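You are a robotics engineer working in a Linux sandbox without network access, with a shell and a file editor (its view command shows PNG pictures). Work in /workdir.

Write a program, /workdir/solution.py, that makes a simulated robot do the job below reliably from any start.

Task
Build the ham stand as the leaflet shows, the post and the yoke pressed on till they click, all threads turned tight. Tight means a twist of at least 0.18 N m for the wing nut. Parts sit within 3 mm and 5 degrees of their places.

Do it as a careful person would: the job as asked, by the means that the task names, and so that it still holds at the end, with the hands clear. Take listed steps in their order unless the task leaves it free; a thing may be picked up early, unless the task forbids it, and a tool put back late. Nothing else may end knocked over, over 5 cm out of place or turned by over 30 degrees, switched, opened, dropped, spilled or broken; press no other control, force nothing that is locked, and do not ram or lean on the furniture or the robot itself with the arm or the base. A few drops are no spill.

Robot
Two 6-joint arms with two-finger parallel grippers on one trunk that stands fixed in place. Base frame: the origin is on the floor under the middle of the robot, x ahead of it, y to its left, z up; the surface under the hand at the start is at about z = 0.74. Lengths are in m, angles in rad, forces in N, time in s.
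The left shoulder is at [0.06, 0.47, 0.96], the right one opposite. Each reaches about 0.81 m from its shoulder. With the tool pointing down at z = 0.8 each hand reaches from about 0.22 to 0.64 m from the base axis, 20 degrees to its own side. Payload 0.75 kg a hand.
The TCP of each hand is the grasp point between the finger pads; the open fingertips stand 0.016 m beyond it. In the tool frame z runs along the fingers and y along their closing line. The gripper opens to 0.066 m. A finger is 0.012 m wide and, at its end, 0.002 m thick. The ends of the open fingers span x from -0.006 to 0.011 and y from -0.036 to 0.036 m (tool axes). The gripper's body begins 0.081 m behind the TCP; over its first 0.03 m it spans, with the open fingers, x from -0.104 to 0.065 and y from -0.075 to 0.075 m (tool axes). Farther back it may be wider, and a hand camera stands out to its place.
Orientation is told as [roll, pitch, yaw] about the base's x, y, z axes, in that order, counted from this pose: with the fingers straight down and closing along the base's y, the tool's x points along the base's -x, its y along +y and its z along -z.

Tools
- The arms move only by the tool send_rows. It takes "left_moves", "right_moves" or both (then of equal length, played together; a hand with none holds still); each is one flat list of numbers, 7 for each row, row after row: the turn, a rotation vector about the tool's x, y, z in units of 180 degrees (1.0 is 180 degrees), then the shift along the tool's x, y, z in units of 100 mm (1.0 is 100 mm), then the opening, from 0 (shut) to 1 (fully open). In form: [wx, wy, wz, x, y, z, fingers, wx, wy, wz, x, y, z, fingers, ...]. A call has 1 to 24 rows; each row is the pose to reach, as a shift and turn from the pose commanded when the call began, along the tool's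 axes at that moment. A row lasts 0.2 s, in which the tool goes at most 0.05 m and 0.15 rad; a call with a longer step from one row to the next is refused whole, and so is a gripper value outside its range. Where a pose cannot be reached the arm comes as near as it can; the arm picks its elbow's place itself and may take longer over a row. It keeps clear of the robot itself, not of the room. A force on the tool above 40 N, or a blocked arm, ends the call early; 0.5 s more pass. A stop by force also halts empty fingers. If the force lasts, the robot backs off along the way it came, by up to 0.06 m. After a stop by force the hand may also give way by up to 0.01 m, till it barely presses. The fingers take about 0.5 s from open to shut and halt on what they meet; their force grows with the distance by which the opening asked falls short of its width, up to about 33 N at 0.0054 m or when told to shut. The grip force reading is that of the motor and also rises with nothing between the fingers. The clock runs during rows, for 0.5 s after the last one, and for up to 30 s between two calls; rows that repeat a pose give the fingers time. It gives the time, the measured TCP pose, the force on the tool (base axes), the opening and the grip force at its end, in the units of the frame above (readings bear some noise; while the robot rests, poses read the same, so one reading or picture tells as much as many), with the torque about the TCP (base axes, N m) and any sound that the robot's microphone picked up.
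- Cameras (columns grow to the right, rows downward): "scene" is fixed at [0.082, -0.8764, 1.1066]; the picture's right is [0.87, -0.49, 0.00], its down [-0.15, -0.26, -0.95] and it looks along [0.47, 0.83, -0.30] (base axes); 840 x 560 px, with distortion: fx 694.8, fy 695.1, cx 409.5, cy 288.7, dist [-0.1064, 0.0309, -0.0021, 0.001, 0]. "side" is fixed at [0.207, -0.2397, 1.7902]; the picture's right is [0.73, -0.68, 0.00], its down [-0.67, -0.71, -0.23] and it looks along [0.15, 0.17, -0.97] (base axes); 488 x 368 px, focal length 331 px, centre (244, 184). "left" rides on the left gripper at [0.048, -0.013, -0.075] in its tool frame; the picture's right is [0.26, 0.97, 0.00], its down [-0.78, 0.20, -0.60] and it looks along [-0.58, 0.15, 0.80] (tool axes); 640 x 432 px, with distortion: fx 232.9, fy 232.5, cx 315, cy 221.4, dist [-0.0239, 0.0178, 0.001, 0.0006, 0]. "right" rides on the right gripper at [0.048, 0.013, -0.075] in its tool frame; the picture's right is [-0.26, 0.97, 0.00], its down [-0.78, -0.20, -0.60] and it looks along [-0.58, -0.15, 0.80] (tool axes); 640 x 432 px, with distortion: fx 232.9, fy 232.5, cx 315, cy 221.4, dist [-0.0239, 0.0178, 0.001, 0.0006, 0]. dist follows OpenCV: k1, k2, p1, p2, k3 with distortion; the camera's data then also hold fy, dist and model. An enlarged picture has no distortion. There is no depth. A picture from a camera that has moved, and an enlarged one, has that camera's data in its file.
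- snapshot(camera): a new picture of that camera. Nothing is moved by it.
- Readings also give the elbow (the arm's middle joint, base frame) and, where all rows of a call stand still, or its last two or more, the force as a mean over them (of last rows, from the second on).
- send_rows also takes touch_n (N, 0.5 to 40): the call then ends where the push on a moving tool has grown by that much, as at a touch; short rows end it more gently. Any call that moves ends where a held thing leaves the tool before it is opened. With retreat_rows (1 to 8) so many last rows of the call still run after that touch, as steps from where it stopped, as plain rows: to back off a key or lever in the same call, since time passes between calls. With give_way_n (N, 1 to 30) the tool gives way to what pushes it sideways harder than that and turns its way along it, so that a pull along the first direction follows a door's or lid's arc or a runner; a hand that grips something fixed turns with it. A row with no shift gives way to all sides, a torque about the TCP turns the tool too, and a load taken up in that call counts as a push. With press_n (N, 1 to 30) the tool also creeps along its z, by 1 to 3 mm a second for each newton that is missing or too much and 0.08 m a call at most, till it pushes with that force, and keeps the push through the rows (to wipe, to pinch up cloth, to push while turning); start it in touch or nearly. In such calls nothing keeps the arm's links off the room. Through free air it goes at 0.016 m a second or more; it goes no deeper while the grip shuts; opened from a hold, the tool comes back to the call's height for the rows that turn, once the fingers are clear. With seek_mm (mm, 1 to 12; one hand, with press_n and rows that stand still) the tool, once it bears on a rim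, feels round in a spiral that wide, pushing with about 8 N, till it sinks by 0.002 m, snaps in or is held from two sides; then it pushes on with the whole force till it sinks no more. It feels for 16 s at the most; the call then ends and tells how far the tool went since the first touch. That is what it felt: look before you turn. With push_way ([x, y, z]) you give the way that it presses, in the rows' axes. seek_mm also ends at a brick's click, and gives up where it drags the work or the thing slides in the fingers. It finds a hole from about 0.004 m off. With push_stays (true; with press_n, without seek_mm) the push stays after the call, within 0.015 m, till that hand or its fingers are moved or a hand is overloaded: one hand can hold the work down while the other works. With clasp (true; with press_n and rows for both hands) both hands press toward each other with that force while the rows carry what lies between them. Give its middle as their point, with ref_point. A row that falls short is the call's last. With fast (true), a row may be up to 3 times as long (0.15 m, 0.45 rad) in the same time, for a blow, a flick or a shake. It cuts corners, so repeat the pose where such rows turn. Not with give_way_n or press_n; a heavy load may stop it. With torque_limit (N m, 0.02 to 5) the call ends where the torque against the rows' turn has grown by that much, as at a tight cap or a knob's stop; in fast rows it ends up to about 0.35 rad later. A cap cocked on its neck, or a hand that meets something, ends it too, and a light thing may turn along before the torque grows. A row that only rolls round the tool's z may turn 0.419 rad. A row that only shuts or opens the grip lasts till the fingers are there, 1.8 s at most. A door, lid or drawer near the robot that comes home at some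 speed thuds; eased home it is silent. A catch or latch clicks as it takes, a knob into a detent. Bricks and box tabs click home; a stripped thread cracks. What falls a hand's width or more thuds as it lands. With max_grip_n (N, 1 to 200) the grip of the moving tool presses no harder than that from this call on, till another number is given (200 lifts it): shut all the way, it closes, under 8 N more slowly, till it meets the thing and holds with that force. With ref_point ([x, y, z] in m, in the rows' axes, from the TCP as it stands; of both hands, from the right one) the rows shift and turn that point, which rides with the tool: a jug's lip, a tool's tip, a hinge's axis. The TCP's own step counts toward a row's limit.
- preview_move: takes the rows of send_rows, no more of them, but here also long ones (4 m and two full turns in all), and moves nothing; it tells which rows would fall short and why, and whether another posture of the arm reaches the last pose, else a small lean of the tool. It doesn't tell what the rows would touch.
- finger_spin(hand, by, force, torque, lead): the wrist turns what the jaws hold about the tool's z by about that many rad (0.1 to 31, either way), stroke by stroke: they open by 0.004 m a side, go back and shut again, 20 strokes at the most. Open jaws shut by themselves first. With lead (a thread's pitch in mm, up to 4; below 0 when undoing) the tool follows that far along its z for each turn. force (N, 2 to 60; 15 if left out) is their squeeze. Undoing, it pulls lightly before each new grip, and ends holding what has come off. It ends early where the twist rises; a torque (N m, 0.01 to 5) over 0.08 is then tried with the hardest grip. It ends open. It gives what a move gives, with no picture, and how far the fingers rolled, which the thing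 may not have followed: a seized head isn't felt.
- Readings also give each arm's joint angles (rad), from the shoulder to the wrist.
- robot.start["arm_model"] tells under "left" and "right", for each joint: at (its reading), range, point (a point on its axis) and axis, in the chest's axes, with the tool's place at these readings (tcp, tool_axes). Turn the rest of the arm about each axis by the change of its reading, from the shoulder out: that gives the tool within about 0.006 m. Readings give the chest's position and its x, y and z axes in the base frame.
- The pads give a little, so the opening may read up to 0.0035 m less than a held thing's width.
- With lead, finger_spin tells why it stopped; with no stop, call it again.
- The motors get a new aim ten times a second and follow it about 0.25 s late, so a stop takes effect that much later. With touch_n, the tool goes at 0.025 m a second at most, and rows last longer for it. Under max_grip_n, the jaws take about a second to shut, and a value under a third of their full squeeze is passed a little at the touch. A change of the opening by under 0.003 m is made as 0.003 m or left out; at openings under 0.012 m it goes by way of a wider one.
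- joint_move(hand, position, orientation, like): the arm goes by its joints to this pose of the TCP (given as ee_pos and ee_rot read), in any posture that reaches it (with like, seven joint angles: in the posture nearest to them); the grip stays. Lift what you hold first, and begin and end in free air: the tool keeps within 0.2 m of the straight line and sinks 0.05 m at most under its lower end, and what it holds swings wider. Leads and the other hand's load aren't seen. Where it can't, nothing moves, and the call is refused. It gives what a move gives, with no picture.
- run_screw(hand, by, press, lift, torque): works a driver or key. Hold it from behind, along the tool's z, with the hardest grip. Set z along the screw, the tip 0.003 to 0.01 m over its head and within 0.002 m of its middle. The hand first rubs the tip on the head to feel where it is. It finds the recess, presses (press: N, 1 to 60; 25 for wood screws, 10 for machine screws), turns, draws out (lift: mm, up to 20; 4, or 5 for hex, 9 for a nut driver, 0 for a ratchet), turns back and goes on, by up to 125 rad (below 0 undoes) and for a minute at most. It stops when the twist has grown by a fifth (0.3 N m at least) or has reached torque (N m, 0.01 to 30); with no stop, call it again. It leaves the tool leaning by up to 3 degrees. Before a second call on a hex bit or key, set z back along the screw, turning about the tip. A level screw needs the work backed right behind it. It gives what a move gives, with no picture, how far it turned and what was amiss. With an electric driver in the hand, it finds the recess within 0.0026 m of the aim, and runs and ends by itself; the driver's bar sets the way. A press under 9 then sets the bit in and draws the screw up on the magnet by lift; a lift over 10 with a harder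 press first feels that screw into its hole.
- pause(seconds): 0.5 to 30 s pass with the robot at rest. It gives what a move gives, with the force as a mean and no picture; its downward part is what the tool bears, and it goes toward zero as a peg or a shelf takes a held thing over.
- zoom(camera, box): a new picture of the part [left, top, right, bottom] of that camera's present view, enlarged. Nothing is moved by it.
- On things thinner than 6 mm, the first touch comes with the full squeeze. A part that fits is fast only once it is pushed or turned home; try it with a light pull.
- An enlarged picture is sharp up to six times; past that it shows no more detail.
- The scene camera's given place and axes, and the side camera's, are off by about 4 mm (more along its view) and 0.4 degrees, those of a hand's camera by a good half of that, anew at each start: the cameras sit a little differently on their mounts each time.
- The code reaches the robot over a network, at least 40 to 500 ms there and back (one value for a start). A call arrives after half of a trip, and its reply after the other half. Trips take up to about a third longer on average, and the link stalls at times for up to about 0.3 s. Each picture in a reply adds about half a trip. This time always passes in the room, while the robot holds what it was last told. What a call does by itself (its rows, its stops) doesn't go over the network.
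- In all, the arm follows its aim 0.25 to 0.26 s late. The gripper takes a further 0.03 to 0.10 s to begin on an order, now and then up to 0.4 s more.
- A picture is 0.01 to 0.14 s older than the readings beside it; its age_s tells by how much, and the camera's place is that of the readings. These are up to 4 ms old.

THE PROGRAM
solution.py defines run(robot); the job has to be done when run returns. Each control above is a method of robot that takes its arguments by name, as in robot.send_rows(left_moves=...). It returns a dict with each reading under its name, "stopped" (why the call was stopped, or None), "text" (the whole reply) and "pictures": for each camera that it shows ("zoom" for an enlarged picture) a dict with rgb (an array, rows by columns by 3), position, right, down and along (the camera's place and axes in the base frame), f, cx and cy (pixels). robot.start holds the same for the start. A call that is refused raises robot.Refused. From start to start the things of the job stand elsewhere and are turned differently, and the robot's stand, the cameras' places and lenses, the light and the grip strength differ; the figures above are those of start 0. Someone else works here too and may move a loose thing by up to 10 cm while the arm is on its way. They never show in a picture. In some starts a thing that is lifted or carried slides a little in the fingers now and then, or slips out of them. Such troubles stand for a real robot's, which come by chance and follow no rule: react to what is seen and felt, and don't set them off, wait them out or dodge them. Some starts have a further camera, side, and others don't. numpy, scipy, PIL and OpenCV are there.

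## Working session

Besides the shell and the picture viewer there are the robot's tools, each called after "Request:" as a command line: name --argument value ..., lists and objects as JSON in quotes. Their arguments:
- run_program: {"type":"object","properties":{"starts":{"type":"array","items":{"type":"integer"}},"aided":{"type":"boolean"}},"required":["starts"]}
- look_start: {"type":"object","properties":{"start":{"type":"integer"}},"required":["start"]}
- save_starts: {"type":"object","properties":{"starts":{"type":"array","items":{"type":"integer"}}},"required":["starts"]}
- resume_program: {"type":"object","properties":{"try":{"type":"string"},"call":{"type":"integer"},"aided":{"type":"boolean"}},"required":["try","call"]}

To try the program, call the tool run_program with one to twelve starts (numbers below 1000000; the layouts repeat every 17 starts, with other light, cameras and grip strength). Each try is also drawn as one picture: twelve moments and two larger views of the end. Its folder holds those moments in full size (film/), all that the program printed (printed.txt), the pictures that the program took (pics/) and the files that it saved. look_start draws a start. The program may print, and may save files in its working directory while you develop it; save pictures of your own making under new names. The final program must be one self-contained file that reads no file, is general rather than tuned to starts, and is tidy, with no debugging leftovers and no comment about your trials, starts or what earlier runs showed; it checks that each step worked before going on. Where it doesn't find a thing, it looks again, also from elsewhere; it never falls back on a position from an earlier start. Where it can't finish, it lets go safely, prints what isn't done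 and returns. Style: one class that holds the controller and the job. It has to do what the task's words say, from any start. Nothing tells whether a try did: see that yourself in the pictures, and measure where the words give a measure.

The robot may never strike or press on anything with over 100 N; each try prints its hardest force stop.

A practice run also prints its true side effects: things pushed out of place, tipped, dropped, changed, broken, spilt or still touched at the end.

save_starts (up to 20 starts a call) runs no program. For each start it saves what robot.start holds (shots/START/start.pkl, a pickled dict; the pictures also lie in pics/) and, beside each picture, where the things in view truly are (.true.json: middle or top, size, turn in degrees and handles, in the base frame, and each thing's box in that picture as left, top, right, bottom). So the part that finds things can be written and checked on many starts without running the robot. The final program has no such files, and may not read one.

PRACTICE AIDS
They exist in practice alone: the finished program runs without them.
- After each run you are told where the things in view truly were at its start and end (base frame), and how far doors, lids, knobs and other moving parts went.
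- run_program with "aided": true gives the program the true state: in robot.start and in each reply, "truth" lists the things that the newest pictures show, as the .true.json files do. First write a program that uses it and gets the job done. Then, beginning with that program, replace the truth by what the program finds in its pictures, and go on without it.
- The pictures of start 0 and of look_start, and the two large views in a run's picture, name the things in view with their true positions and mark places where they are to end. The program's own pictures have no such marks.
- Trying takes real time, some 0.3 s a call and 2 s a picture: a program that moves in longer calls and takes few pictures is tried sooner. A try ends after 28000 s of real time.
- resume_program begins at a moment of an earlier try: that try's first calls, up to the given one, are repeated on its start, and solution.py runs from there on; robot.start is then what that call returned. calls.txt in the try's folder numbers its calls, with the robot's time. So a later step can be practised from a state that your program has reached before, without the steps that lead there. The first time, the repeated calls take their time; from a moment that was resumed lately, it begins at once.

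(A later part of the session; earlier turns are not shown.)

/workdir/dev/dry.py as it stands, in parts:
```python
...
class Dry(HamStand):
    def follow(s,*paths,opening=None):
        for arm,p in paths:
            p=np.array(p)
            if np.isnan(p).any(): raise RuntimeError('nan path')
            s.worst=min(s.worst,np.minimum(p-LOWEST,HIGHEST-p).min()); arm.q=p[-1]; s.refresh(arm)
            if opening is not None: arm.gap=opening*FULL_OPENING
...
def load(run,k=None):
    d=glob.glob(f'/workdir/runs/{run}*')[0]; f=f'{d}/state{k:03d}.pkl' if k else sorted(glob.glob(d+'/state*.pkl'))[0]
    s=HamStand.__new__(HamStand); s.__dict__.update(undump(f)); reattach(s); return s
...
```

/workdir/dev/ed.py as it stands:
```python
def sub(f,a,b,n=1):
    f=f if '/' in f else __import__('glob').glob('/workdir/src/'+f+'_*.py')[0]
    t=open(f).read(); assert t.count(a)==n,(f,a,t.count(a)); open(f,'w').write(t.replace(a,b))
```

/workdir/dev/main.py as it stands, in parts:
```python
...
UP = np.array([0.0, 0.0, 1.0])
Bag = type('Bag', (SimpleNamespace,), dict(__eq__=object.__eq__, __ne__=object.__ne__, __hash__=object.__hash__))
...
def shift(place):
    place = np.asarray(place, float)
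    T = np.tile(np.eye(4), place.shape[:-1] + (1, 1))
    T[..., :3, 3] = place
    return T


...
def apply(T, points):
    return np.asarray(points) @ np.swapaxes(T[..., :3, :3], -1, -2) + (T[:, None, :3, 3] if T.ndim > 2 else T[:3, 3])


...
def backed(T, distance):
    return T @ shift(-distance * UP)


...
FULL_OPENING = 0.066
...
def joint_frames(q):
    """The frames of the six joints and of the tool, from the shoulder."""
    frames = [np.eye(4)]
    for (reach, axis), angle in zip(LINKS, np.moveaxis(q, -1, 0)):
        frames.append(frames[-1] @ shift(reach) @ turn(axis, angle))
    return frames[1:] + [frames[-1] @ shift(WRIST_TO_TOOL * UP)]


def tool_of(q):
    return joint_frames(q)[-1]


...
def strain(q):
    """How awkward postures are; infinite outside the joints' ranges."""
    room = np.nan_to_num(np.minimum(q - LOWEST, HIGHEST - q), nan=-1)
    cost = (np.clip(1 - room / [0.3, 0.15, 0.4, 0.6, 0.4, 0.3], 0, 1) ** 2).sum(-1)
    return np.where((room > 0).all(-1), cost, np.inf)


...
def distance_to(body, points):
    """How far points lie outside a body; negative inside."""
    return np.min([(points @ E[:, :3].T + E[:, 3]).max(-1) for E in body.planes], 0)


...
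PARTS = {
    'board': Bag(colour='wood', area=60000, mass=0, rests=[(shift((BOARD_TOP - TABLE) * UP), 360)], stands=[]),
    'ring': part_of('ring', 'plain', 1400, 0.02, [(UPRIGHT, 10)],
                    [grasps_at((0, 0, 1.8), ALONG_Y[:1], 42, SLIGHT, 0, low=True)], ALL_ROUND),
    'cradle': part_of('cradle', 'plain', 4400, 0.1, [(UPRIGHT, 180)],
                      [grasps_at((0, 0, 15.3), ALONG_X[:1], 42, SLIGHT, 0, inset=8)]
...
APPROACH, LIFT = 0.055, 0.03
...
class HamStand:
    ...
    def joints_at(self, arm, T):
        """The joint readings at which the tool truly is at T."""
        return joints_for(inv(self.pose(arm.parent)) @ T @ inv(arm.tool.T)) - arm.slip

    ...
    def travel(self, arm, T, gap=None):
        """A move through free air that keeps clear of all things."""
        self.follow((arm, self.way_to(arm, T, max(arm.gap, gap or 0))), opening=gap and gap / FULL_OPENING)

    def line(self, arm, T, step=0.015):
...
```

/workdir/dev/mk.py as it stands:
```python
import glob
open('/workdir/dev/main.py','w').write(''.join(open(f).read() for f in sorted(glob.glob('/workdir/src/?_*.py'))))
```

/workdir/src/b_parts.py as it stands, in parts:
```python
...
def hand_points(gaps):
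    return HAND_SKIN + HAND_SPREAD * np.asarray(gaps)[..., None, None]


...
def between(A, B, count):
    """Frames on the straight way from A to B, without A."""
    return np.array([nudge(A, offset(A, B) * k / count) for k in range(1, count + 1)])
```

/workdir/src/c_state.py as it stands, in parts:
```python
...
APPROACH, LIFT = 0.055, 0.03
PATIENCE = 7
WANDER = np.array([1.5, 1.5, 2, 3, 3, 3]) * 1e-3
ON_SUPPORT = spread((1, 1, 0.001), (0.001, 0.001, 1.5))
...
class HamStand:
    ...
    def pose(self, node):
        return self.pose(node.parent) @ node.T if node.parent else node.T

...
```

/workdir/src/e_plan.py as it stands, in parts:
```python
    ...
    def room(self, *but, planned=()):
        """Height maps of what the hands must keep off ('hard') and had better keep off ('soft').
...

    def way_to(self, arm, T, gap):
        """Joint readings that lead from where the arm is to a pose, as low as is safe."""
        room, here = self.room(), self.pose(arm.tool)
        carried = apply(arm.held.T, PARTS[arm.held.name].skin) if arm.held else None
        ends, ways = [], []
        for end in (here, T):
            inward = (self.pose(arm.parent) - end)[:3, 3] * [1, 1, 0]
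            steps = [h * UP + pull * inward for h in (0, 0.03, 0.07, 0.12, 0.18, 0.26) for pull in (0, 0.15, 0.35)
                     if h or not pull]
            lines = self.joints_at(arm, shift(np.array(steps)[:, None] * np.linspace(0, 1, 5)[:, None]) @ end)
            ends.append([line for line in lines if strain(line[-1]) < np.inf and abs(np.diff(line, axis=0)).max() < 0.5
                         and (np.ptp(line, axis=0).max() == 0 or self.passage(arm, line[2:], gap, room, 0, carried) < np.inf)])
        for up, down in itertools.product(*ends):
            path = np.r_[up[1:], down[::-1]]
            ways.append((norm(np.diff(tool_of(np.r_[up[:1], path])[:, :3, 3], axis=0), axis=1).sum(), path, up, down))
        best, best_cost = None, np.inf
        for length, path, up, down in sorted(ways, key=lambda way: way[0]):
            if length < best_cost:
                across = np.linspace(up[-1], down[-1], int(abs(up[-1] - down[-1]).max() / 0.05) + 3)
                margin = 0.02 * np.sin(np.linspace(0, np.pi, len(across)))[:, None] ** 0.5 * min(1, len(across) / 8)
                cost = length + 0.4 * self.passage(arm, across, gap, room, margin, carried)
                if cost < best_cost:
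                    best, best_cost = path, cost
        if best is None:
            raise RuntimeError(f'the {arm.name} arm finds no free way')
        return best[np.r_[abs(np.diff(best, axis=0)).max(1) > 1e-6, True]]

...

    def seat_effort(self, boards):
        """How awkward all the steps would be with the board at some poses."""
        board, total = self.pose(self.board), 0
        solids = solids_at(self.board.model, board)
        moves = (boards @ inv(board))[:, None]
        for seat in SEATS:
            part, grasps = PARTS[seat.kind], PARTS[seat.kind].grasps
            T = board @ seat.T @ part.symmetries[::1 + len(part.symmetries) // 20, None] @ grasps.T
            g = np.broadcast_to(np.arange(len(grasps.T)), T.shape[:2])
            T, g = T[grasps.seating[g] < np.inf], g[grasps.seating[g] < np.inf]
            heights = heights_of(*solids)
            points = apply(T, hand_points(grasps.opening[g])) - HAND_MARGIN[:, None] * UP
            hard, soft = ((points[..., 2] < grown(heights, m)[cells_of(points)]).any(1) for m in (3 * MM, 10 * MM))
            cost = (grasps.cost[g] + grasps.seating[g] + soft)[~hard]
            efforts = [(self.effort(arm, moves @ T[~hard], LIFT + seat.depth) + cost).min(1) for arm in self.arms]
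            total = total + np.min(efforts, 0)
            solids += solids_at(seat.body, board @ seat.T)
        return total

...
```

```bash
cd /workdir; cat dev/lg.sh; dev/lg.sh 029 370 530 "doubt|trim|set_fingers|roll|centre" 200 | grep -v "follow" | head -150
```

```text
#!/bin/bash
# usage: lg.sh run from to [regex to drop]
awk -v a=$2 -v b=$3 '{n=substr($1,2)+0} n>=a && n<=b' /workdir/runs/$1*/log.txt | grep -vE "] thing |] arm |blobs|guess|${4:-zzzz}" | sed -E 's/ r[0-9]+\]/]/; s/ +/ /g; s/\[ /[/g; s/-0\. /0 /g; s/np\.float64//g' | cut -c1-${5:-170}
[370 646s] v370 right bar 0.89 n 268 d [0. 0 0. 0. 0. 0.] m2 0 
[370 646s] v370 right board 0.73 n 312 d [-0.2 0.1 0.1 0 0. 0. ] m2 0 
[370 646s] height_over [0.7 -0.4 14.2 -0.3 -0.7 0.2]
[371 649s] push 3 N: left [-0.4 0.3 0.8 0.1 0. 0 ] F [8.9, 10.6, 4.5]
[373 650s] v373 right bar 0.86 n 244 d [0 0 0 0 0. 0.] m2 0 
[373 650s] v373 right board 0.61 0.61 n 408 d [-0.4 0. 0. 0. 0. 0 ] m2 1 
[373 650s] height_over [0.1 -0.4 0.1 -0.1 0. 0. ]
[376 656s] set_fast False
[377 656s] v377 right board 0.80 n 474 d [0. 0.9 0.2 0.1 0 0. ] m2 1 
[377 656s] v377 right bar 0.89 n 294 d [-0.6 0. 0.1 0 0 0. ] m2 1 
[377 656s] set_fast ('bar', array([0.1, -0.5, 0.1, 0 , 0. , -180. ]))
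[377 656s] > pick nut left g46 seat 0 goal [0.3 0.04 0.74] lean 0
[380 664s] v380 left nut 0.00 0.00 n 183 d [0 0 0 0 0. 0.] REJ 
[380 664s] TROUBLE the nut is not where it was [('step', 1793), ('mount', 1734), ('carry', 1699), ('pick', 1406), ('reach', 1374), ('confirm', 1360)]
[382 667s] > find nut
[383 667s] v383 left board 0.93 n 58 d [0.7 -0.3 1.1 -0.1 -0.2 0 ] m2 1 
[384 667s] v384 left nut 0.73 n 181 d [-0.1 0. 0 0 0. 0.5] m2 0 
[384 667s] v383 left nut 0.66 0.67 n 45 d [-0.2 0.1 -0.1 0 0. 0.1] m2 1 
[384 667s] > pick nut left g46 seat 0 goal [0.32 0.02 0.74] lean 0
[386 672s] v386 left nut 0.69 0.69 n 185 d [-0.3 0.1 -0.2 0. 0.1 0. ] m2 0 
[388 674s] v388 left nut 0.66 0.65 n 193 d [-0.4 0.3 -0.4 0.1 0.1 0. ] m2 1 
[390 678s] v390 left nut 0.76 n 187 d [0.1 -0.3 0.1 0 0 0. ] m2 1 
[393 682s] v393 left nut 0.86 n 170 d [0.6 0.1 0.3 -0.1 1.1 0.2] m2 1 
[393 682s] > set_down nut
[396 689s] v396 left nut 0.82 n 171 d [0. 0 0 -0.1 0.1 0. ] m2 0 
[397 689s] v397 left board 0.88 n 182 d [0.3 0.9 -0.3 0.1 0. 0.1] m2 2 
[403 699s] v403 left nut 0.77 n 192 d [0.7 -2. 0.1 0 0 0.2] m2 0 
[403 699s] > pick nut right g46 seat 1 goal [0.36 -0.09 0.97] lean 0
[406 711s] v406 right nut 0.68 0.69 n 187 d [-0.1 2. 0.5 0.2 0 -0.1] m2 2 
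[408 714s] v408 right nut 0.71 n 194 d [-0.4 0.7 0.4 0.1 0 0. ] m2 2 
[410 717s] v410 right nut 0.78 n 188 d [0.1 0 0.1 0. 0 0. ] m2 0 
[413 722s] v413 right nut 0.73 n 166 d [0.1 0.2 -0.1 0.1 -0.1 -0.1] m2 0 
[413 722s] > insert nut lean 0
[415 728s] v415 right nut 0.87 n 167 d [0 0 -0.1 0.2 0.3 0 ] m2 1 
[416 728s] v416 right board 0.68 0.69 n 959 d [1.8 1.2 0.9 0.1 -0.2 -0.1] m2 2 
[417 728s] v417 right nut 0.85 n 179 d [0 0. -0.1 0. 0.1 0 ] m2 0 
[417 728s] v417 right board 0.69 0.69 n 760 d [-0.1 -0.1 -0.1 0 0. 0 ] m2 1 
[419 732s] v419 right nut 0.90 n 170 d [0. 0 0 0.1 0.1 0 ] m2 0 
[419 732s] v419 right board 0.70 n 720 d [-1.8 -0.9 -1.4 -0.2 0.2 0.1] m2 6 
[421 735s] v421 right nut 0.88 n 159 d [0. 0 0 0. 0.1 0 ] m2 0 
[421 735s] v421 right board 0.68 0.68 n 714 d [-0.1 0.3 0.2 0. 0. 0. ] m2 1 
[424 740s] v424 right nut 0.49 0.92 n 153 d [-0.2 0.5 -1.3 -1.8 0.2 -3.5] m2 2 MOVED
[424 740s] v424 right board 0.67 0.72 n 715 d [-0.1 0.5 0.6 0. 0 0. ] m2 3 
[424 740s] height_over [-0.2 -0.2 6.5 0.4 -0.9 -3.4]
[427 746s] v427 right nut 0.87 n 162 d [0.1 0.2 0.4 0.5 0. -0.1] m2 1 
[427 746s] v427 right board 0.57 0.66 n 575 d [-0.2 -0.5 -1.8 -0.3 0.1 -0.4] m2 2 MOVED
[427 746s] height_over [0.7 0.8 6.7 2.1 -0.7 120.5]
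[430 752s] > tighten 
[433 760s] v433 right nut 0.82 n 194 d [0 -1.6 -0.3 -0.1 0. -0.2] m2 1 
[433 760s] v433 right board 0.65 0.66 n 998 d [-0.7 1.2 0.8 0.2 0. 0.3] m2 1 
[435 764s] v435 right nut 0.91 n 194 d [0.2 0 0.3 0.1 -0.1 -0.1] m2 0 
[435 764s] v435 right board 0.67 0.68 n 946 d [-0.1 -0.2 0.3 0 0. 0 ] m2 1 
[437 767s] v437 right nut 0.96 n 188 d [-0.5 0.1 -0.2 0. 0.1 0.1] m2 2 
[439 769s] v439 right nut 0.96 n 188 d [0 0 -0.1 0. 0. 0 ] m2 0 
[442 776s] v442 right board 0.73 n 608 d [0.3 -0.8 0.1 -0.1 0.1 -0.2] m2 3 
[442 776s] v442 right nut 0.95 n 141 d [-0.3 -0.1 0.1 0. 0 -0.3] m2 1 
[445 783s] v445 right board 0.74 n 598 d [0.3 -1.2 -0.2 -0.1 0.1 -0.3] m2 2 
[445 783s] v445 right nut 0.93 n 140 d [0. -0.2 -0.1 0. 0 -0.5] m2 0 
[449 792s] v449 right board 0.73 n 623 d [-0.2 -0.3 0.2 0 0. -0.1] m2 1 
[449 792s] v449 right nut 0.96 n 145 d [0 -0.2 0 0. 0. 0.2] m2 0 
[452 799s] v452 right board 0.75 n 597 d [-0.1 0.2 0.5 0. 0. -0.1] m2 1 
[452 799s] v452 right nut 0.87 n 150 d [0 -0.2 0 0.1 0 -0.4] m2 0 
[456 808s] v456 right board 0.75 n 617 d [-1.5 1.9 0.6 0.1 0.1 0.2] m2 3 
[456 808s] v456 right nut 0.90 n 148 d [0.3 -0.2 -0.2 0. 0. 0.3] m2 1 
[459 816s] v459 right board 0.73 n 602 d [-0.4 -1.2 -0.6 -0.2 0.1 0 ] m2 2 
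[459 816s] v459 right nut 0.93 n 147 d [0 -0.1 0. 0.1 0. 0 ] m2 0 
[463 825s] v463 right board 0.71 n 609 d [-0.1 -0.8 0.3 0 0.1 -0.2] m2 3 
[463 825s] v463 right nut 0.90 n 159 d [-0.4 -0.1 0.3 0. 0 0.8] m2 1 
[466 833s] v466 right board 0.73 n 616 d [0. -0.2 0.2 0 0. 0 ] m2 1 
[466 833s] v466 right nut 0.93 n 153 d [-0.2 -0.2 0. 0.1 0 -0.1] m2 1 
[469 841s] v469 right board 0.72 n 620 d [0.4 0.2 0.7 0. 0 0 ] m2 1 
[469 841s] v469 right nut 0.90 n 152 d [-0.1 -0.2 0. 0.1 0 0.8] m2 1 
[472 849s] v472 right board 0.73 n 633 d [-1.7 -0.1 -0.5 -0.1 0.2 0.1] m2 2 
[472 849s] v472 right nut 0.92 n 149 d [0. -0.2 -0.1 0. 0 1.3] m2 1 
[475 856s] v475 right board 0.73 n 606 d [-0.8 -0.3 0 0 0.1 0 ] m2 1 
[475 856s] v475 right nut 0.89 n 148 d [-0.1 -0.3 0 0. 0 2.6] m2 1 
[477 859s] !! send_rows stopped in row 4 (right hand): the torque grew by the amount asked; the commanded pose is now the measured one {'stopped in row 4 (right hand)': 'the torque grew by the amount 
[485 870s] v485 right nut 0.78 n 183 d [-0.1 -0.6 -0.5 -0.2 0. 0.8] m2 1 
[485 870s] find_on_seat True
[485 870s] set_fast False
[486 870s] v486 right board 0.60 0.63 n 1013 d [-0.3 -0.1 0.1 0 0. 0.1] m2 0 
[486 870s] v486 right nut 0.87 n 175 d [0.3 -0.6 -0.3 0.1 -0.1 -0.6] m2 3 
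[486 870s] set_fast ('nut', array([0.4, 0.3, -0.1, 0.1, 0. , 65.4]))
[486 870s] > pick nut left g46 seat 0 goal [0.32 0.02 0.74] lean 0
[489 883s] v489 left nut 0.66 0.66 n 184 d [1.2 0.3 0.3 0 -0.2 0. ] m2 1 
[489 883s] TROUBLE the nut is not where it was [('step', 1793), ('mount', 1734), ('carry', 1699), ('pick', 1406), ('reach', 1374), ('confirm', 1360)]
[491 885s] > find nut
[492 885s] v492 left board 0.95 n 81 d [-0.6 -0.5 1.6 0 0 0.1] m2 7 
[493 885s] v493 left nut 0.65 0.65 n 181 d [0 0. -0.1 0. 0. -0.4] m2 0 
[493 885s] > pick nut left g46 seat 0 goal [0.32 0.02 0.74] lean 0
[495 890s] v495 left nut 0.60 0.63 n 192 d [-0.2 -0.3 -0.2 0 0. 0 ] m2 1 
[497 893s] v497 left nut 0.62 0.61 n 185 d [-0.2 -0.3 -0.3 0 0. 0 ] m2 1 
[499 896s] v499 left nut 0.66 0.69 n 187 d [0.5 0 0.1 0 -0.1 0 ] m2 2 
[502 900s] v502 left nut 0.79 n 168 d [0 0.2 -0.5 -1.2 -0.2 0. ] m2 1 
[502 900s] > set_down nut
[505 910s] v505 left nut 0.52 0.73 n 168 d [-0.1 0 -0.7 -2.7 1.2 -5.5] m2 3 MOVED
[506 910s] v506 left board 0.89 n 211 d [-0.5 -0.4 -0.1 0. 0. 0 ] m2 2 
[512 921s] v512 left nut 0.70 n 191 d [-0.1 0.1 -0.1 0. 0. -1.4] m2 0 
[512 921s] > pick nut right g46 seat 1 goal [0.44 -0.12 0.97] lean 0
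[515 929s] !! send_rows stopped in row 20 (right hand): the force on the tool passed its limit at 52 N (the readings are from after the stop); the commanded pose is now the measured one {'stops so far
[515 933s] TROUBLE a move was stopped: stopped in row 20 (right hand): the force on the tool passed its limit at 52 N (the readings are from after the stop); the commanded pose is now the measured one
[516 933s] !! joint_move None {'stops so far': '1, the hardest at 52 N'} stops so far: 1, the hardest at 52 N
[517 934s] !! joint_move None {'stops so far': '1, the hardest at 52 N'} stops so far: 1, the hardest at 52 N
[517 935s] > pick nut right g46 seat 1 goal [0.44 -0.12 0.97] lean 0
[518 935s] !! send_rows None {'stops so far': '1, the hardest at 52 N'} stops so far: 1, the hardest at 52 N
[519 939s] v519 right nut 0.69 0.69 n 187 d [-0.4 0.4 -0.1 0. 0. 0. ] m2 0 
[519 939s] TROUBLE the nut is not where it was [('step', 1793), ('mount', 1734), ('carry', 1699), ('pick', 1406), ('reach', 1374), ('confirm', 1360)]
[520 939s] !! joint_move None {'stops so far': '1, the hardest at 52 N'} stops so far: 1, the hardest at 52 N
[521 941s] !! joint_move None {'stops so far': '1, the hardest at 52 N'} stops so far: 1, the hardest at 52 N
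[521 942s] > find nut
[522 942s] v522 right board 0.14 0.54 n 357 d [7.4 -4.7 0.2 0. 0. -0.6] m2 3 MOVED
[523 942s] !! send_rows None {'stops so far': '1, the hardest at 52 N'} stops so far: 1, the hardest at 52 N
[525 946s] v525 right board 0.80 n 856 d [0.2 0.5 0.2 0 0.1 0 ] m2 1 
[526 946s] v526 right nut 0.70 n 215 d [0 0 0 0. 0. -0.2] m2 1 
[526 946s] TROUBLE there is no way to move the nut [('step', 1793), ('mount', 1734), ('carry', 1698)]
[527 946s] !! joint_move None {'stops so far': '1, the hardest at 52 N'} stops so far: 1, the hardest at 52 N
[528 952s] !! joint_move None {'stops so far': '1, the hardest at 52 N'} stops so far: 1, the hardest at 52 N
[529 953s] !! send_rows None {'stops so far': '1, the hardest at 52 N'} stops so far: 1, the hardest at 52 N
[529 958s] SAVED 
```

View /workdir/runs/029_start134/film.png

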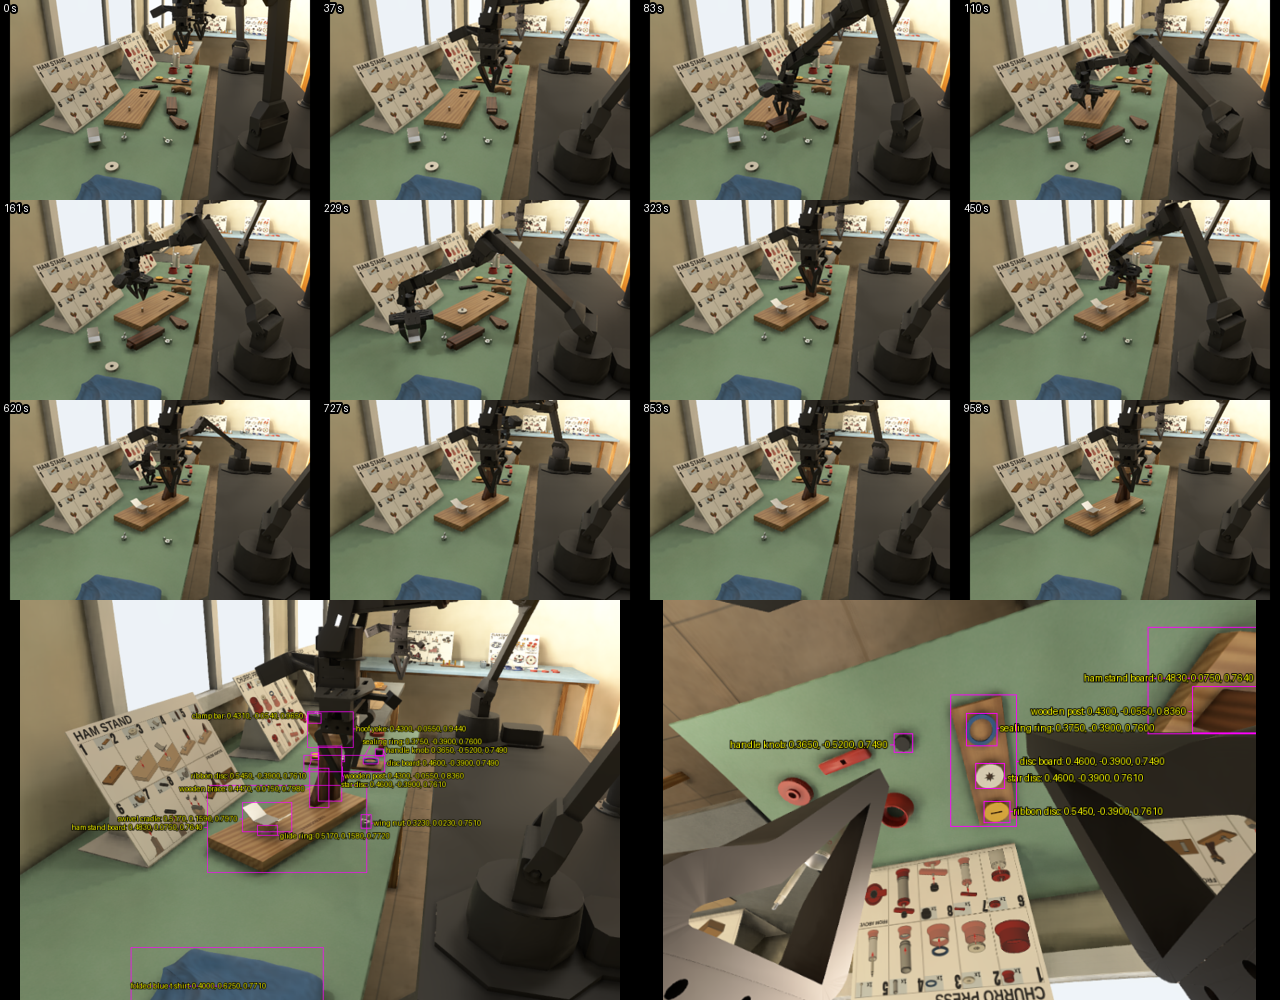

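```bash
cd /workdir; cat dev/dry.py; cat dev/w5.py; sed -n '510,518p' runs/029*/calls.txt | cut -c1-200; ls runs/029*/state*
```

```text
"""dry run of the planner: ideal moves, no pictures"""
from u3 import *
import sys
class Dry(HamStand):
    def follow(s,*paths,opening=None):
        for arm,p in paths:
            p=np.array(p)
            if np.isnan(p).any(): raise RuntimeError('nan path')
            s.worst=min(s.worst,np.minimum(p-LOWEST,HIGHEST-p).min()); arm.q=p[-1]; s.refresh(arm)
            if opening is not None: arm.gap=opening*FULL_OPENING
    def send(s,*a,**k): pass
    def anchor(s,arm): pass
    def take(s,*a): return None
    def measure(s,v,t): return 1.
    def trim(s,*a): return False
    def set_fingers(s,arm,gap): arm.gap=gap or arm.leg.width-1e-3
    def peck(s,*a): return True
    start_thread=peck
    def sink(s,arm,seat,goal): s.glide(arm,s.over(arm,goal,0)); s.clicked=True; (seat.fastening and s.fastening_hold(Bag(seat=seat,parent=s.board,T=goal,name=seat.kind),0.)) if 0 else 0
    def check_seat(s,t,c): t.fast=True
    def tighten(s,nut):
        leg=s.fastening_hold(nut,CLEAR_OF_WINGS); s.reach(nut,leg); s.back_off(leg.arm); s.centre(nut,0); nut.fast=True; s.trace.append('tight'+leg.arm.name[0].upper())
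    def pick(s,t,leg):
        s.n+=1
        if s.n==s.when and t.parent is None:
            for _ in range(200):
                d=s.rng.uniform(.04,.1); a=s.rng.uniform(0,7); T=s.pose(t); c=apply(T,t.model.centre)*[1,1,0]
                T=shift(c+[d*np.cos(a),d*np.sin(a),0])@turn(Z,s.rng.uniform(-1.8,1.8))@shift(-c)@T; r=s.room(t)
                if free(s,t,T,.003): t.T=T; s.trace.append('MOVED'); s.travel(leg.arm,backed(s.pose(t)@leg.hold,APPROACH)) if 0 else 0; raise RuntimeError('moved')
        s.trace.append(t.name+leg.arm.name[0].upper()+('*' if leg.seat else '')); HamStand.pick(s,t,leg)
    def slide(s,p): s.trace.append('slide'); HamStand.slide(s,p)
    def recover(s):
        for a in s.arms:
            if a.leg and not a.held: s.back_off(a)
def free(s,t,T,m):
    r=s.room(t); P=apply(T,PARTS[t.name].skin); c=apply(T,t.model.centre)
    return not grown(np.uint8((r.heights>TABLE+MM)|r.taken),m)[cells_of(P)].any() and .3<c[0]<.68 and abs(c[1])<.47
def load(run,k=None):
    d=glob.glob(f'/workdir/runs/{run}*')[0]; f=f'{d}/state{k:03d}.pkl' if k else sorted(glob.glob(d+'/state*.pkl'))[0]
    s=HamStand.__new__(HamStand); s.__dict__.update(undump(f)); reattach(s); return s
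def dry(s,seed,shuffle,when=None):
    s.__class__=Dry; s.trace=[]; s.worst=9; s.rng=rng=np.random.default_rng(seed); s.n=0; s.when=when; t0=time.time(); bad=0
    if shuffle:
        s.board.T=shift(np.r_[rng.uniform(-.02,.01),rng.uniform(-.03,.03),0])@s.board.T@turn(Z,rng.uniform(-.06,.06))
        for t in s.things[1:]*2:
            for _ in range(100):
                T=s.pose(t); c=apply(T,t.model.centre)*[1,1,0]; T=shift(c+np.r_[rng.uniform(-shuffle,shuffle,2),0])@turn(Z,rng.uniform(-1,1)*(.3 if t.name=='post' else 3.2))@shift(-c)@T
                if free(s,t,T,.016): t.T=T; break
    s.first=plot(s)
    for _ in range(45):
        try:
            if s.step(): return True,' '.join(s.trace)+' | %.0fs room %.2f'%(time.time()-t0,s.worst)
        except RuntimeError as e:
            if str(e)!='moved':
                s.trace.append('!%s(%s)'%(e,'>'.join(x.name for x in traceback.extract_tb(e.__traceback__)[2:]))); bad+=1
                if bad>1: break
                try: s.recover()
                except RuntimeError: break
    return False,' '.join(s.trace)
if __name__=='__main__':
    for run,k in(('027_start103',None),('027_start110',167),('027_start110',None),('027_start108',None)): print(run,*dry(load(run,k),0,0),flush=True)
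import os; os.environ['OMP_NUM_THREADS']=os.environ['OPENBLAS_NUM_THREADS']='1'
from dry import *
from multiprocessing import Pool
RUNS={int(d[-3:])%17:d.split('/')[-1] for d in sorted(glob.glob('/workdir/runs/02[78]_start*')) if '129' not in d}
def base(n): return load(RUNS[n]) if n in RUNS else fake(n)
def job(a):
    n,seed,sh,when=a; s=base(n)
    try: ok,tr=dry(s,seed,sh,when)
    except Exception: ok,tr=False,traceback.format_exc()
    if not ok:
        pickle.dump((s.first,plot(s)),open('/tmp/fail_%d_%d.pkl'%(n,seed),'wb')); Dev.dump(s,'/tmp/failstate_%d_%d.pkl'%(n,seed))
    return a,ok,tr
if __name__=='__main__':
    jobs=eval(sys.argv[1])
    for a,ok,tr in Pool(2).imap(job,jobs): print(a,'ok' if ok else 'FAIL',tr.replace('nutL nutR* tightR','N').replace('ringL* cradleL*','RC'),flush=True)
510 918.4 s send_rows
511 921.0 s send_rows
512 921.2 s zoom
513 927.7 s send_rows
514 928.6 s send_rows
515 933.3 s send_rows
516 934.3 s joint_move
517 935.2 s joint_move
518 939.3 s send_rows
runs/029_start134/state186.pkl
runs/029_start134/state201.pkl
runs/029_start134/state211.pkl
runs/029_start134/state220.pkl
runs/029_start134/state230.pkl
runs/029_start134/state240.pkl
runs/029_start134/state250.pkl
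runs/029_start134/state284.pkl
runs/029_start134/state287.pkl
runs/029_start134/state289.pkl
runs/029_start134/state294.pkl
runs/029_start134/state307.pkl
runs/029_start134/state316.pkl
runs/029_start134/state325.pkl
runs/029_start134/state348.pkl
runs/029_start134/state360.pkl
runs/029_start134/state377.pkl
runs/029_start134/state380.pkl
runs/029_start134/state382.pkl
runs/029_start134/state384.pkl
runs/029_start134/state393.pkl
runs/029_start134/state403.pkl
runs/029_start134/state413.pkl
runs/029_start134/state430.pkl
runs/029_start134/state486.pkl
runs/029_start134/state489.pkl
runs/029_start134/state491.pkl
runs/029_start134/state493.pkl
runs/029_start134/state502.pkl
runs/029_start134/state512.pkl
runs/029_start134/state515.pkl
runs/029_start134/state517.pkl
runs/029_start134/state519.pkl
runs/029_start134/state521.pkl
runs/029_start134/state526.pkl
runs/029_start134/state529.pkl
```

```bash
cd /workdir; cat /tmp/dry1.txt | cut -c1-220; pgrep -fa w5.py | head -3; nproc
```

```text
import 0.8451640605926514 {'ring': 10, 'cradle': 36, 'post': 85, 'brace': 165, 'yoke': 66, 'bar': 68, 'nut': 47} [240, 59]
(0, 100, 0.0, 1) ok MOVED braceL nutL slide RC postR postR* braceL braceR* yokeR* barR* nutR* tightR N | 43s room 0.04
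(1, 101, 0.0, 8) ok postR yokeR slide ringL* cradleL cradleL* postR postR* MOVED braceL braceR* yokeR* barR barR* N N | 40s room 0.06
(2, 102, 0.0, 2) ok postL MOVED barR slide RC braceL postL postR* braceL braceR* yokeR* barR barR* N N | 57s room 0.03
(3, 103, 0.0, 9) ok postR braceL yokeR slide RC postR postR* braceL MOVED braceL braceR* yokeL yokeR* barR* N N | 44s room 0.04
(4, 104, 0.0, 3) ok postR braceL slide MOVED RC postR* braceL braceL braceL* yokeR yokeR* barR* N N | 42s room 0.06
(5, 105, 0.0, 10) ok postR braceL slide RC postR* braceL braceL* yokeR* barR* MOVED N N | 35s room 0.11
(6, 106, 0.0, 4) ok slide postR braceL yokeR MOVED barR slide RC postR* braceL braceL braceR* yokeR* barR* nutL nutR nutR* tightR nutL nutR nutR* tightR | 57s room 0.01
(7, 107, 0.0, 11) ok cradleL postR braceL slide RC postR* braceL braceL braceR* yokeR* MOVED barR* N N | 38s room 0.02
(8, 108, 0.0, 5) ok postL braceL yokeR slide ringL* MOVED cradleL* postL postR* braceL braceL braceR* yokeR* barR barR* N N | 61s room 0.02
(9, 109, 0.0, 12) ok postL braceL slide ringL* cradleL cradleR* postL* braceL braceL* yokeR* barR barL* MOVED nutL* tightL nutL* tightL | 40s room 0.07
(10, 110, 0.0, 6) ok postL braceL yokeR slide RC MOVED postL* braceL braceL* yokeR* barR* N N | 57s room 0.04
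(11, 111, 0.0, 13) ok postL braceL slide RC postL* braceL braceL* yokeR* barR* N nutL MOVED N | 45s room 0.09
(12, 112, 0.0, 7) ok braceL yokeR slide postL yokeR slide RC MOVED postL* braceL braceL* yokeR yokeR* barR* N N | 87s room 0.05
(13, 113, 0.0, 1) ok MOVED postR braceR slide RC postR* braceR braceR* yokeR yokeR* barR* N N | 49s room 0.05
(14, 114, 0.0, 8) ok postR braceL slide RC postR* braceL braceL MOVED braceL* yokeR yokeR* barR* N N | 40s room 0.07
(15, 115, 0.0, 2) FAIL postL MOVED braceL slide RC postL* braceL braceL braceL* yokeR* barR* N nutL nutR* !the right arm finds no free way(mount>carry>pick>pick>reach>travel>way_to) nutR* !the right arm finds no free way
(16, 116, 0.0, 9) ok postR braceL slide RC postR* braceL braceL* yokeR* MOVED barR* N N | 38s room 0.13
(0, 117, 0.04, 6) ok postR braceR slide ringL* cradleL cradleR* MOVED postR postR* braceR braceR* yokeR* barR* N N | 49s room 0.08
(1, 118, 0.04, 13) ok postR braceL slide RC postR* braceL braceL braceL* yokeR* barR* N MOVED N | 40s room 0.02
(2, 119, 0.04, 7) ok ringL postR braceL yokeR slide RC MOVED postR postR* braceL braceL* yokeR* barR* N N | 70s room 0.04
(3, 120, 0.04, 1) ok slide MOVED postL braceL yokeR slide RC postL postR* braceL braceL braceL braceR* yokeR* barR* nutL nutR nutR* tightR N | 61s room 0.02
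(4, 121, 0.04, 8) ok postR braceL slide RC braceL postR postL* MOVED braceL braceL braceL* yokeR yokeR* barR* N N | 59s room 0.06
(5, 122, 0.04, 2) ok postR MOVED braceR slide RC postR* braceR braceR braceL* yokeR* barR* N N | 46s room 0.01
(6, 123, 0.04, 9) ok postR braceL yokeR barR slide ringL* cradleL cradleL* postR* MOVED braceL braceL braceR* yokeR yokeR* barR* nutL nutR nutR* tightR nutL nutR nutR* tightR | 56s room 0.03
(7, 124, 0.04, 3) ok cradleL postR MOVED braceL slide ringL* cradleL cradleR* postR* braceL braceR* yokeR* barR* N N | 43s room 0.05
(8, 125, 0.04, 10) ok postL braceL yokeR slide RC postL postR* braceL braceR* yokeR* barR* N N | 64s room 0.03
(9, 126, 0.04, 4) ok postR braceL slide ringL* MOVED cradleL cradleR* postR postR* braceL braceL* yokeR* barR barL* nutL* tightL nutL* tightL | 46s room 0.04
(10, 127, 0.04, 11) ok ringL postL braceL slide RC postL* braceL braceL* yokeR* barR* MOVED N N | 48s room 0.04
(11, 128, 0.04, 5) ok barR slide ringL* cradleL cradleL* MOVED postR* braceL braceL braceR* yokeR* barR* N N | 45s room 0.09
(12, 129, 0.04, 12) ok yokeR barR slide RC postR* braceL braceL braceR* yokeR* barR* nutL MOVED nutR* tightR N | 58s room 0.00
(13, 130, 0.04, 6) ok postR yokeR barR slide ringL* cradleL MOVED cradleL cradleR* postR* braceL braceR* yokeR yokeR* barR* N N | 43s room 0.06
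(14, 131, 0.04, 13) ok postR braceL slide RC postR* braceL braceL* yokeR* barR* N N | 35s room 0.03
(15, 132, 0.04, 7) ok postL braceL slide RC postL* braceL MOVED braceL braceL* yokeR* barR* N N | 38s room 0.12
(16, 133, 0.04, 1) ok MOVED yokeR slide RC postR* braceL braceR* yokeR* barR* N N | 37s room 0.03
(0, 134, 0.04, 11) ok ringL braceR nutL slide RC postR* braceR braceL* yokeR* barR* MOVED N N | 44s room 0.13
(1, 135, 0.04, 5) ok postR yokeR slide RC MOVED postR* braceL braceR* yokeR* barR barR* N nutR* tightR | 44s room 0.01
(2, 136, 0.04, 12) ok postR braceL yokeL slide RC postR* braceL braceL braceR* yokeL yokeR* MOVED barR barR* N N | 55s room 0.02
(3, 137, 0.04, 6) ok postR yokeR slide ringR* cradleL* postR* MOVED braceL braceR* yokeR* barR* N N | 37s room 0.01
(4, 138, 0.04, 13) ok postR braceL slide RC postR* braceL braceL* yokeR yokeR* barR* N MOVED N | 42s room 0.07
(5, 139, 0.04, 7) ok postL slide RC postL postR* braceL MOVED braceL braceR* yokeR* barR* N N | 42s room 0.01
(6, 140, 0.04, 1) ok slide MOVED postR braceL yokeR barR slide RC postR* braceL braceL braceR* yokeR yokeR* barR* nutL nutR nutR* tightR nutL nutR nutR* tightR | 68s room 0.03
(7, 141, 0.04, 8) ok cradleL postR braceL slide RC postR postR* MOVED braceL braceL braceL braceR* yokeR yokeR* barR* N N | 52s room 0.02
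(8, 142, 0.04, 2) ok cradleL MOVED postL braceL slide RC postL postL* braceL braceL* yokeR* barR* N N | 62s room 0.10
(9, 143, 0.04, 9) ok postR slide RC postR postL* braceL braceL* yokeR MOVED yokeR yokeL* barR barL* nutL* tightL nutL nutL* tightL | 41s room 0.05
(10, 144, 0.04, 3) ok postL braceL slide MOVED RC postL* braceL braceL* yokeR* barR* nutL nutR nutR* tightR nutL nutR nutR* tightR | 45s room 0.01
(11, 145, 0.04, 10) ok postL braceL slide RC postL* braceL braceL braceL* yokeR MOVED yokeR* barR* N N | 41s room 0.05
(12, 146, 0.04, 4) ok yokeR slide cradleL postL MOVED slide RC postL postL* braceL braceL* yokeR* barR* N N | 79s room 0.04
(13, 147, 0.04, 11) ok postR barR slide RC postR postR* braceR braceR* yokeR* barR* MOVED N N | 43s room 0.08
(14, 148, 0.04, 5) ok postR braceL slide RC MOVED postR* braceL braceL* yokeR* barR* N N | 43s room 0.09
(15, 149, 0.04, 12) ok postR slide RC postR* braceL braceL braceL* yokeR yokeR* barR barR* MOVED N N | 33s room 0.09
(16, 150, 0.04, 6) ok postR braceL slide RC postR* MOVED braceL braceL braceL* yokeR* barR* N N | 40s room 0.02
(0, 151, 0.04, 3) ok braceR nutL slide MOVED RC postR* braceL braceL braceR* yokeR* barR* N N | 40s room 0.02
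(1, 152, 0.04, 10) ok postL braceL slide RC postL* braceL braceL* yokeR* barR* MOVED N N | 40s room 0.08
(2, 153, 0.04, 4) ok ringL postR braceL MOVED yokeL slide RC postR* braceL braceL* yokeL* barR barR* N N | 66s room 0.05
(3, 154, 0.04, 11) ok postR braceL yokeR slide ringL* cradleL cradleR* postR postR* braceL braceR* MOVED yokeR* barR* N N | 46s room 0.05
(4, 155, 0.04, 5) ok postR ringL braceL slide ringL* MOVED cradleL* postR postL* braceL braceL* yokeR yokeR* barR* N N | 60s room 0.04
(5, 156, 0.04, 12) ok braceL slide RC postR* braceL braceL braceR* yokeR* barR* N MOVED N | 36s room 0.04
(6, 157, 0.04, 6) ok slide postR braceL yokeR barR slide ringL* MOVED cradleL* postR* braceL braceL braceR* yokeR* barR* N N | 72s room 0.04
(7, 158, 0.04, 13) ok postR braceR slide ringL* cradleR* postL postR* braceR braceR* yokeR* barR* N MOVED N | 54s room 0.02
(8, 159, 0.04, 7) ok postL braceL yokeR slide RC postL MOVED postL postR* braceL braceL braceR* yokeR* barR barR* N N | 68s room 0.03
(9, 160, 0.04, 1) ok MOVED postR braceL slide ringL* cradleL cradleR* postR postR* braceL braceL* yokeR* barR barL* nutL* tightL nutL* tightL | 52s room 0.06
2
```

```bash
cd /workdir/dev; cat > x1.py <<'E'
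from dry import *
s=load('029_start134',512)
arm=s.arms[1]; print('board',s.pose(s.board)[:3,3], 'mortise',apply(s.pose(s.board),MORTISE*MM))
print([ (t.name,t.found,t.fast) for t in s.things])
f=open(glob.glob('/workdir/runs/029*')[0]+'/moves.pkl','rb')
while True:
    try: m=pickle.load(f)
    except EOFError: break
    if 512<m['n']<=516:
        print(m['n'],m['arm'],m['caller'],m['F'],len(m['rows']))
        a=[x for x in s.arms if x.name==m['arm']][0]
        print(' q0',m['q0'],'end',m['q'],(s.pose(a.parent)@tool_of(m['q']+a.slip))[:3,3])
        for r in m['rows']: print('   ',r[:6],(s.pose(a.parent)@tool_of(r[:6]+a.slip))[:3,3].round(3))
        last=m
s2=load('029_start134',515)
a=s2.arms[1]; T=s2.pose(a.tool); print(T)
for t in s.things:
    if t.found:
        for nm,P in (('hand',apply(T,hand_points(a.gap))),('fore',apply(s2.pose(a.parent)@joint_frames(a.q+a.slip)[2],FOREARM_SKIN))):
            d=distance_to(t.model,apply(inv(s.pose(t)),P)); 
            if d.min()<.06: print(t.name,nm,round(d.min()*1e3,1), apply(inv(T),P[d.argmin()]).round(3))
E
python3 x1.py; sed -n '1,3p' ../runs/029*/calls.txt
```

```text
import 1.48160719871521 {'ring': 10, 'cradle': 36, 'post': 85, 'brace': 165, 'yoke': 66, 'bar': 68, 'nut': 47} [240, 59]
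board [0.45 0.03 0.77] mortise [ 0.4  -0.1   0.77]
[('board', np.True_, False), ('ring', True, True), ('cradle', True, True), ('post', True, True), ('brace', True, True), ('yoke', True, True), ('bar', True, True), ('nut', True, True), ('nut', True, False)]
514 left follow [-1.5, -0.6, -2.4] 10
 q0 [-1.06  0.76  1.24  0.04  1.14  0.82] end [-0.21 -0.39  2.07  0.01  1.44 -0.17] [0.3  0.42 1.03]
    [-1.06  0.72  1.24  0.04  1.14  0.82] [0.32 0.01 0.84]
    [-1.06  0.64  1.36  0.04  1.1   0.82] [0.31 0.03 0.84]
    [-1.06  0.57  1.46  0.04  1.06  0.82] [0.3  0.04 0.85]
    [-1.06  0.51  1.56  0.04  1.04  0.81] [0.29 0.06 0.85]
    [-1.06  0.44  1.65  0.04  1.01  0.81] [0.28 0.08 0.86]
    [-0.2  -0.4   2.07  0.01  1.44 -0.17] [0.3  0.42 1.03]
    [-0.2  -0.4   2.07  0.01  1.44 -0.17] [0.3  0.42 1.03]
    [-0.2  -0.4   2.07  0.01  1.44 -0.17] [0.3  0.42 1.03]
    [-0.2  -0.4   2.07  0.01  1.44 -0.17] [0.3  0.42 1.03]
    [-0.21 -0.4   2.06  0.01  1.44 -0.17] [0.3  0.42 1.03]
515 right follow [5.8, 11.7, 2.3] 11
 q0 [ 0.23 -0.37  2.04 -0.03  1.45  0.18] end [ 1.09  0.59  1.18 -0.04  1.27 -0.09] [ 0.31 -0.01  0.92]
    [ 0.23 -0.38  2.03 -0.03  1.45  0.18] [ 0.3  -0.42  1.04]
    [ 0.23 -0.38  2.03 -0.03  1.45  0.18] [ 0.3  -0.42  1.04]
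    [ 1.09  0.01  1.48 -0.02  1.61 -0.12] [ 0.23 -0.15  1.08]
    [ 1.1   0.18  1.48 -0.02  1.44 -0.12] [ 0.25 -0.11  1.02]
    [ 1.1   0.38  1.4  -0.02  1.31 -0.12] [ 0.28 -0.06  0.95]
    [ 1.1   0.61  1.23 -0.02  1.25 -0.11] [ 0.3  -0.02  0.89]
    [ 1.1   0.88  0.95 -0.02  1.26 -0.11] [0.32 0.03 0.83]
    [ 1.1   0.88  0.95 -0.02  1.26 -0.11] [0.32 0.03 0.83]
    [ 1.1   0.88  0.95 -0.02  1.26 -0.11] [0.32 0.03 0.83]
    [ 1.1   0.88  0.95 -0.02  1.26 -0.11] [0.32 0.03 0.83]
    [ 1.1   0.87  0.96 -0.02  1.26 -0.12] [0.32 0.02 0.83]
[[-0.41 -0.91  0.05  0.31]
 [-0.91  0.41  0.06 -0.01]
 [-0.07 -0.02 -1.    0.91]
 [ 0.    0.    0.    1.  ]]
post hand 55.0 [ 0.01 -0.04 -0.05]
yoke hand 14.9 [ 0.02 -0.07 -0.07]
bar hand 9.9 [ 0.02 -0.07 -0.07]
nut hand 9.3 [ 0.02 -0.06 -0.07]
1 1.8 s joint_move
2 2.7 s joint_move
3 6.5 s send_rows
```

```bash
cd /workdir/dev; pkill -f w5.py; cat ed.py; cp -r ../src ../src_029; cat > x2.py <<'E'
from ed import *
import re
src=open('/workdir/src/e_plan.py').read()
a=src.index('    def way_to(self'); b=src.index('    def seat_effort')
new='''    def ways_up(self, arm, T, gap, room, carried):
        """Free straight ways up from a pose, also slanting to the shoulder or aside, as joint readings with their cost."""
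        inward = (self.pose(arm.parent) - T)[:3, 3] * [1, 1, 0]
        ways = [Bag(path=self.joints_at(arm, T[None]), cost=0)]
        for height, (pull, aside) in itertools.product(RISES, SLANTS):
            step = height * UP + pull * inward + aside * np.cross(UP, inward)
            line = between(T, shift(step) @ T, 3 * int(norm(step) / 0.036 + 1))
            path = np.r_[ways[0].path, self.joints_at(arm, line[2::3])]
            if strain(path[-1]) < np.inf and abs(np.diff(path, axis=0)).max() < 0.5:
                crowding = self.crowding(arm, line, gap, room, 0, carried)
                if crowding[1 if pull else -1:].max() < np.inf:
                    ways.append(Bag(path=path, cost=norm(step) + 0.05 * crowding.clip(max=10).sum()))
        return ways

    def way(self, arm, here, there, gap, room, carried=None):
        """Joint readings that lead from one pose to another, as low as is safe; or None."""
        best, least = None, np.inf
        pairs = list(itertools.product(*(self.ways_up(arm, T, gap, room, carried) for T in (here, there))))
        tops = tool_of(np.array([(up.path[-1], down.path[-1]) for up, down in pairs]))[..., :3, 3]
        costs = [up.cost + down.cost for up, down in pairs] + norm(tops[:, 0] - tops[:, 1], axis=1)
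        for k in np.argsort(costs):
            if costs[k] < least:
                up, down = (way.path for way in pairs[k])
                across = np.linspace(up[-1], down[-1], int(abs(up[-1] - down[-1]).max() / 0.04) + 3)
                margin = 0.02 * np.sin(np.linspace(0, np.pi, len(across)))[:, None] ** 0.5 * min(1, len(across) / 10)
                T = self.pose(arm.parent) @ tool_of(across + arm.slip) @ arm.tool.T
                cost = costs[k] + 0.4 * self.crowding(arm, T, gap, room, margin, carried).max()
                if cost < least:
                    best, least = np.r_[up[1:], across[[0, -1]], down[::-1]], cost
        return best

'''
open('/workdir/src/e_plan.py','w').write(src[:a]+new+src[b:])
sub('d','''        self.follow((arm, self.way_to(arm, T, max(arm.gap, gap or 0))), opening=gap and gap / FULL_OPENING)
''','''        carried = apply(arm.held.T, PARTS[arm.held.name].skin) if arm.held else None
        path = self.way(arm, self.pose(arm.tool), T, max(arm.gap, gap or 0), self.room(), carried)
        if path is None:
            raise RuntimeError(f'the {arm.name} arm finds no free way')
        self.follow((arm, path), opening=gap and gap / FULL_OPENING)
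''')
sub('c','''PATIENCE = 7
''','''RISES, SLANTS = (0.04, 0.1, 0.18, 0.27), ((0, 0), (0.15, 0), (0.35, 0), (0.2, 0.15), (0.2, -0.15))
PATIENCE = 7
''')
E
python3 x2.py; python3 mk.py; cat > x1.py <<'E'
from dry import *
s=load('029_start134',512); thing,leg=s.args
arm=leg.arm; t0=time.time()
p=s.way(arm,s.pose(arm.tool),backed(s.pose(thing)@leg.hold,APPROACH),FULL_OPENING,s.room()); print(time.time()-t0)
if p is not None: print((s.pose(arm.parent)@tool_of(p+arm.slip))[:,:3,3].round(3))
for w in s.ways_up(arm,backed(s.pose(thing)@leg.hold,APPROACH),FULL_OPENING,s.room(),None): print(w.cost,(s.pose(arm.parent)@tool_of(w.path[-1]+arm.slip))[:3,3])
E
python3 x1.py
```

```text
def sub(f,a,b,n=1):
    f=f if '/' in f else __import__('glob').glob('/workdir/src/'+f+'_*.py')[0]
    t=open(f).read(); assert t.count(a)==n,(f,a,t.count(a)); open(f,'w').write(t.replace(a,b))
import 0.7941873073577881 {'ring': 10, 'cradle': 36, 'post': 85, 'brace': 165, 'yoke': 66, 'bar': 68, 'nut': 47} [240, 59]
0.13898992538452148
[[ 0.3  -0.42  1.03]
 [ 0.28 -0.06  1.08]
 [ 0.28 -0.06  1.08]
 [ 0.29 -0.05  1.05]
 [ 0.29 -0.04  1.02]
 [ 0.3  -0.03  0.98]
 [ 0.3  -0.02  0.95]
 [ 0.31 -0.01  0.92]
 [ 0.31  0.    0.88]
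 [ 0.32  0.01  0.85]
 [ 0.32  0.02  0.81]]
0 [0.32 0.02 0.82]
0.04 [0.32 0.02 0.86]
0.1 [0.32 0.02 0.92]
0.5827223699162813 [ 0.28 -0.06  1.09]
```

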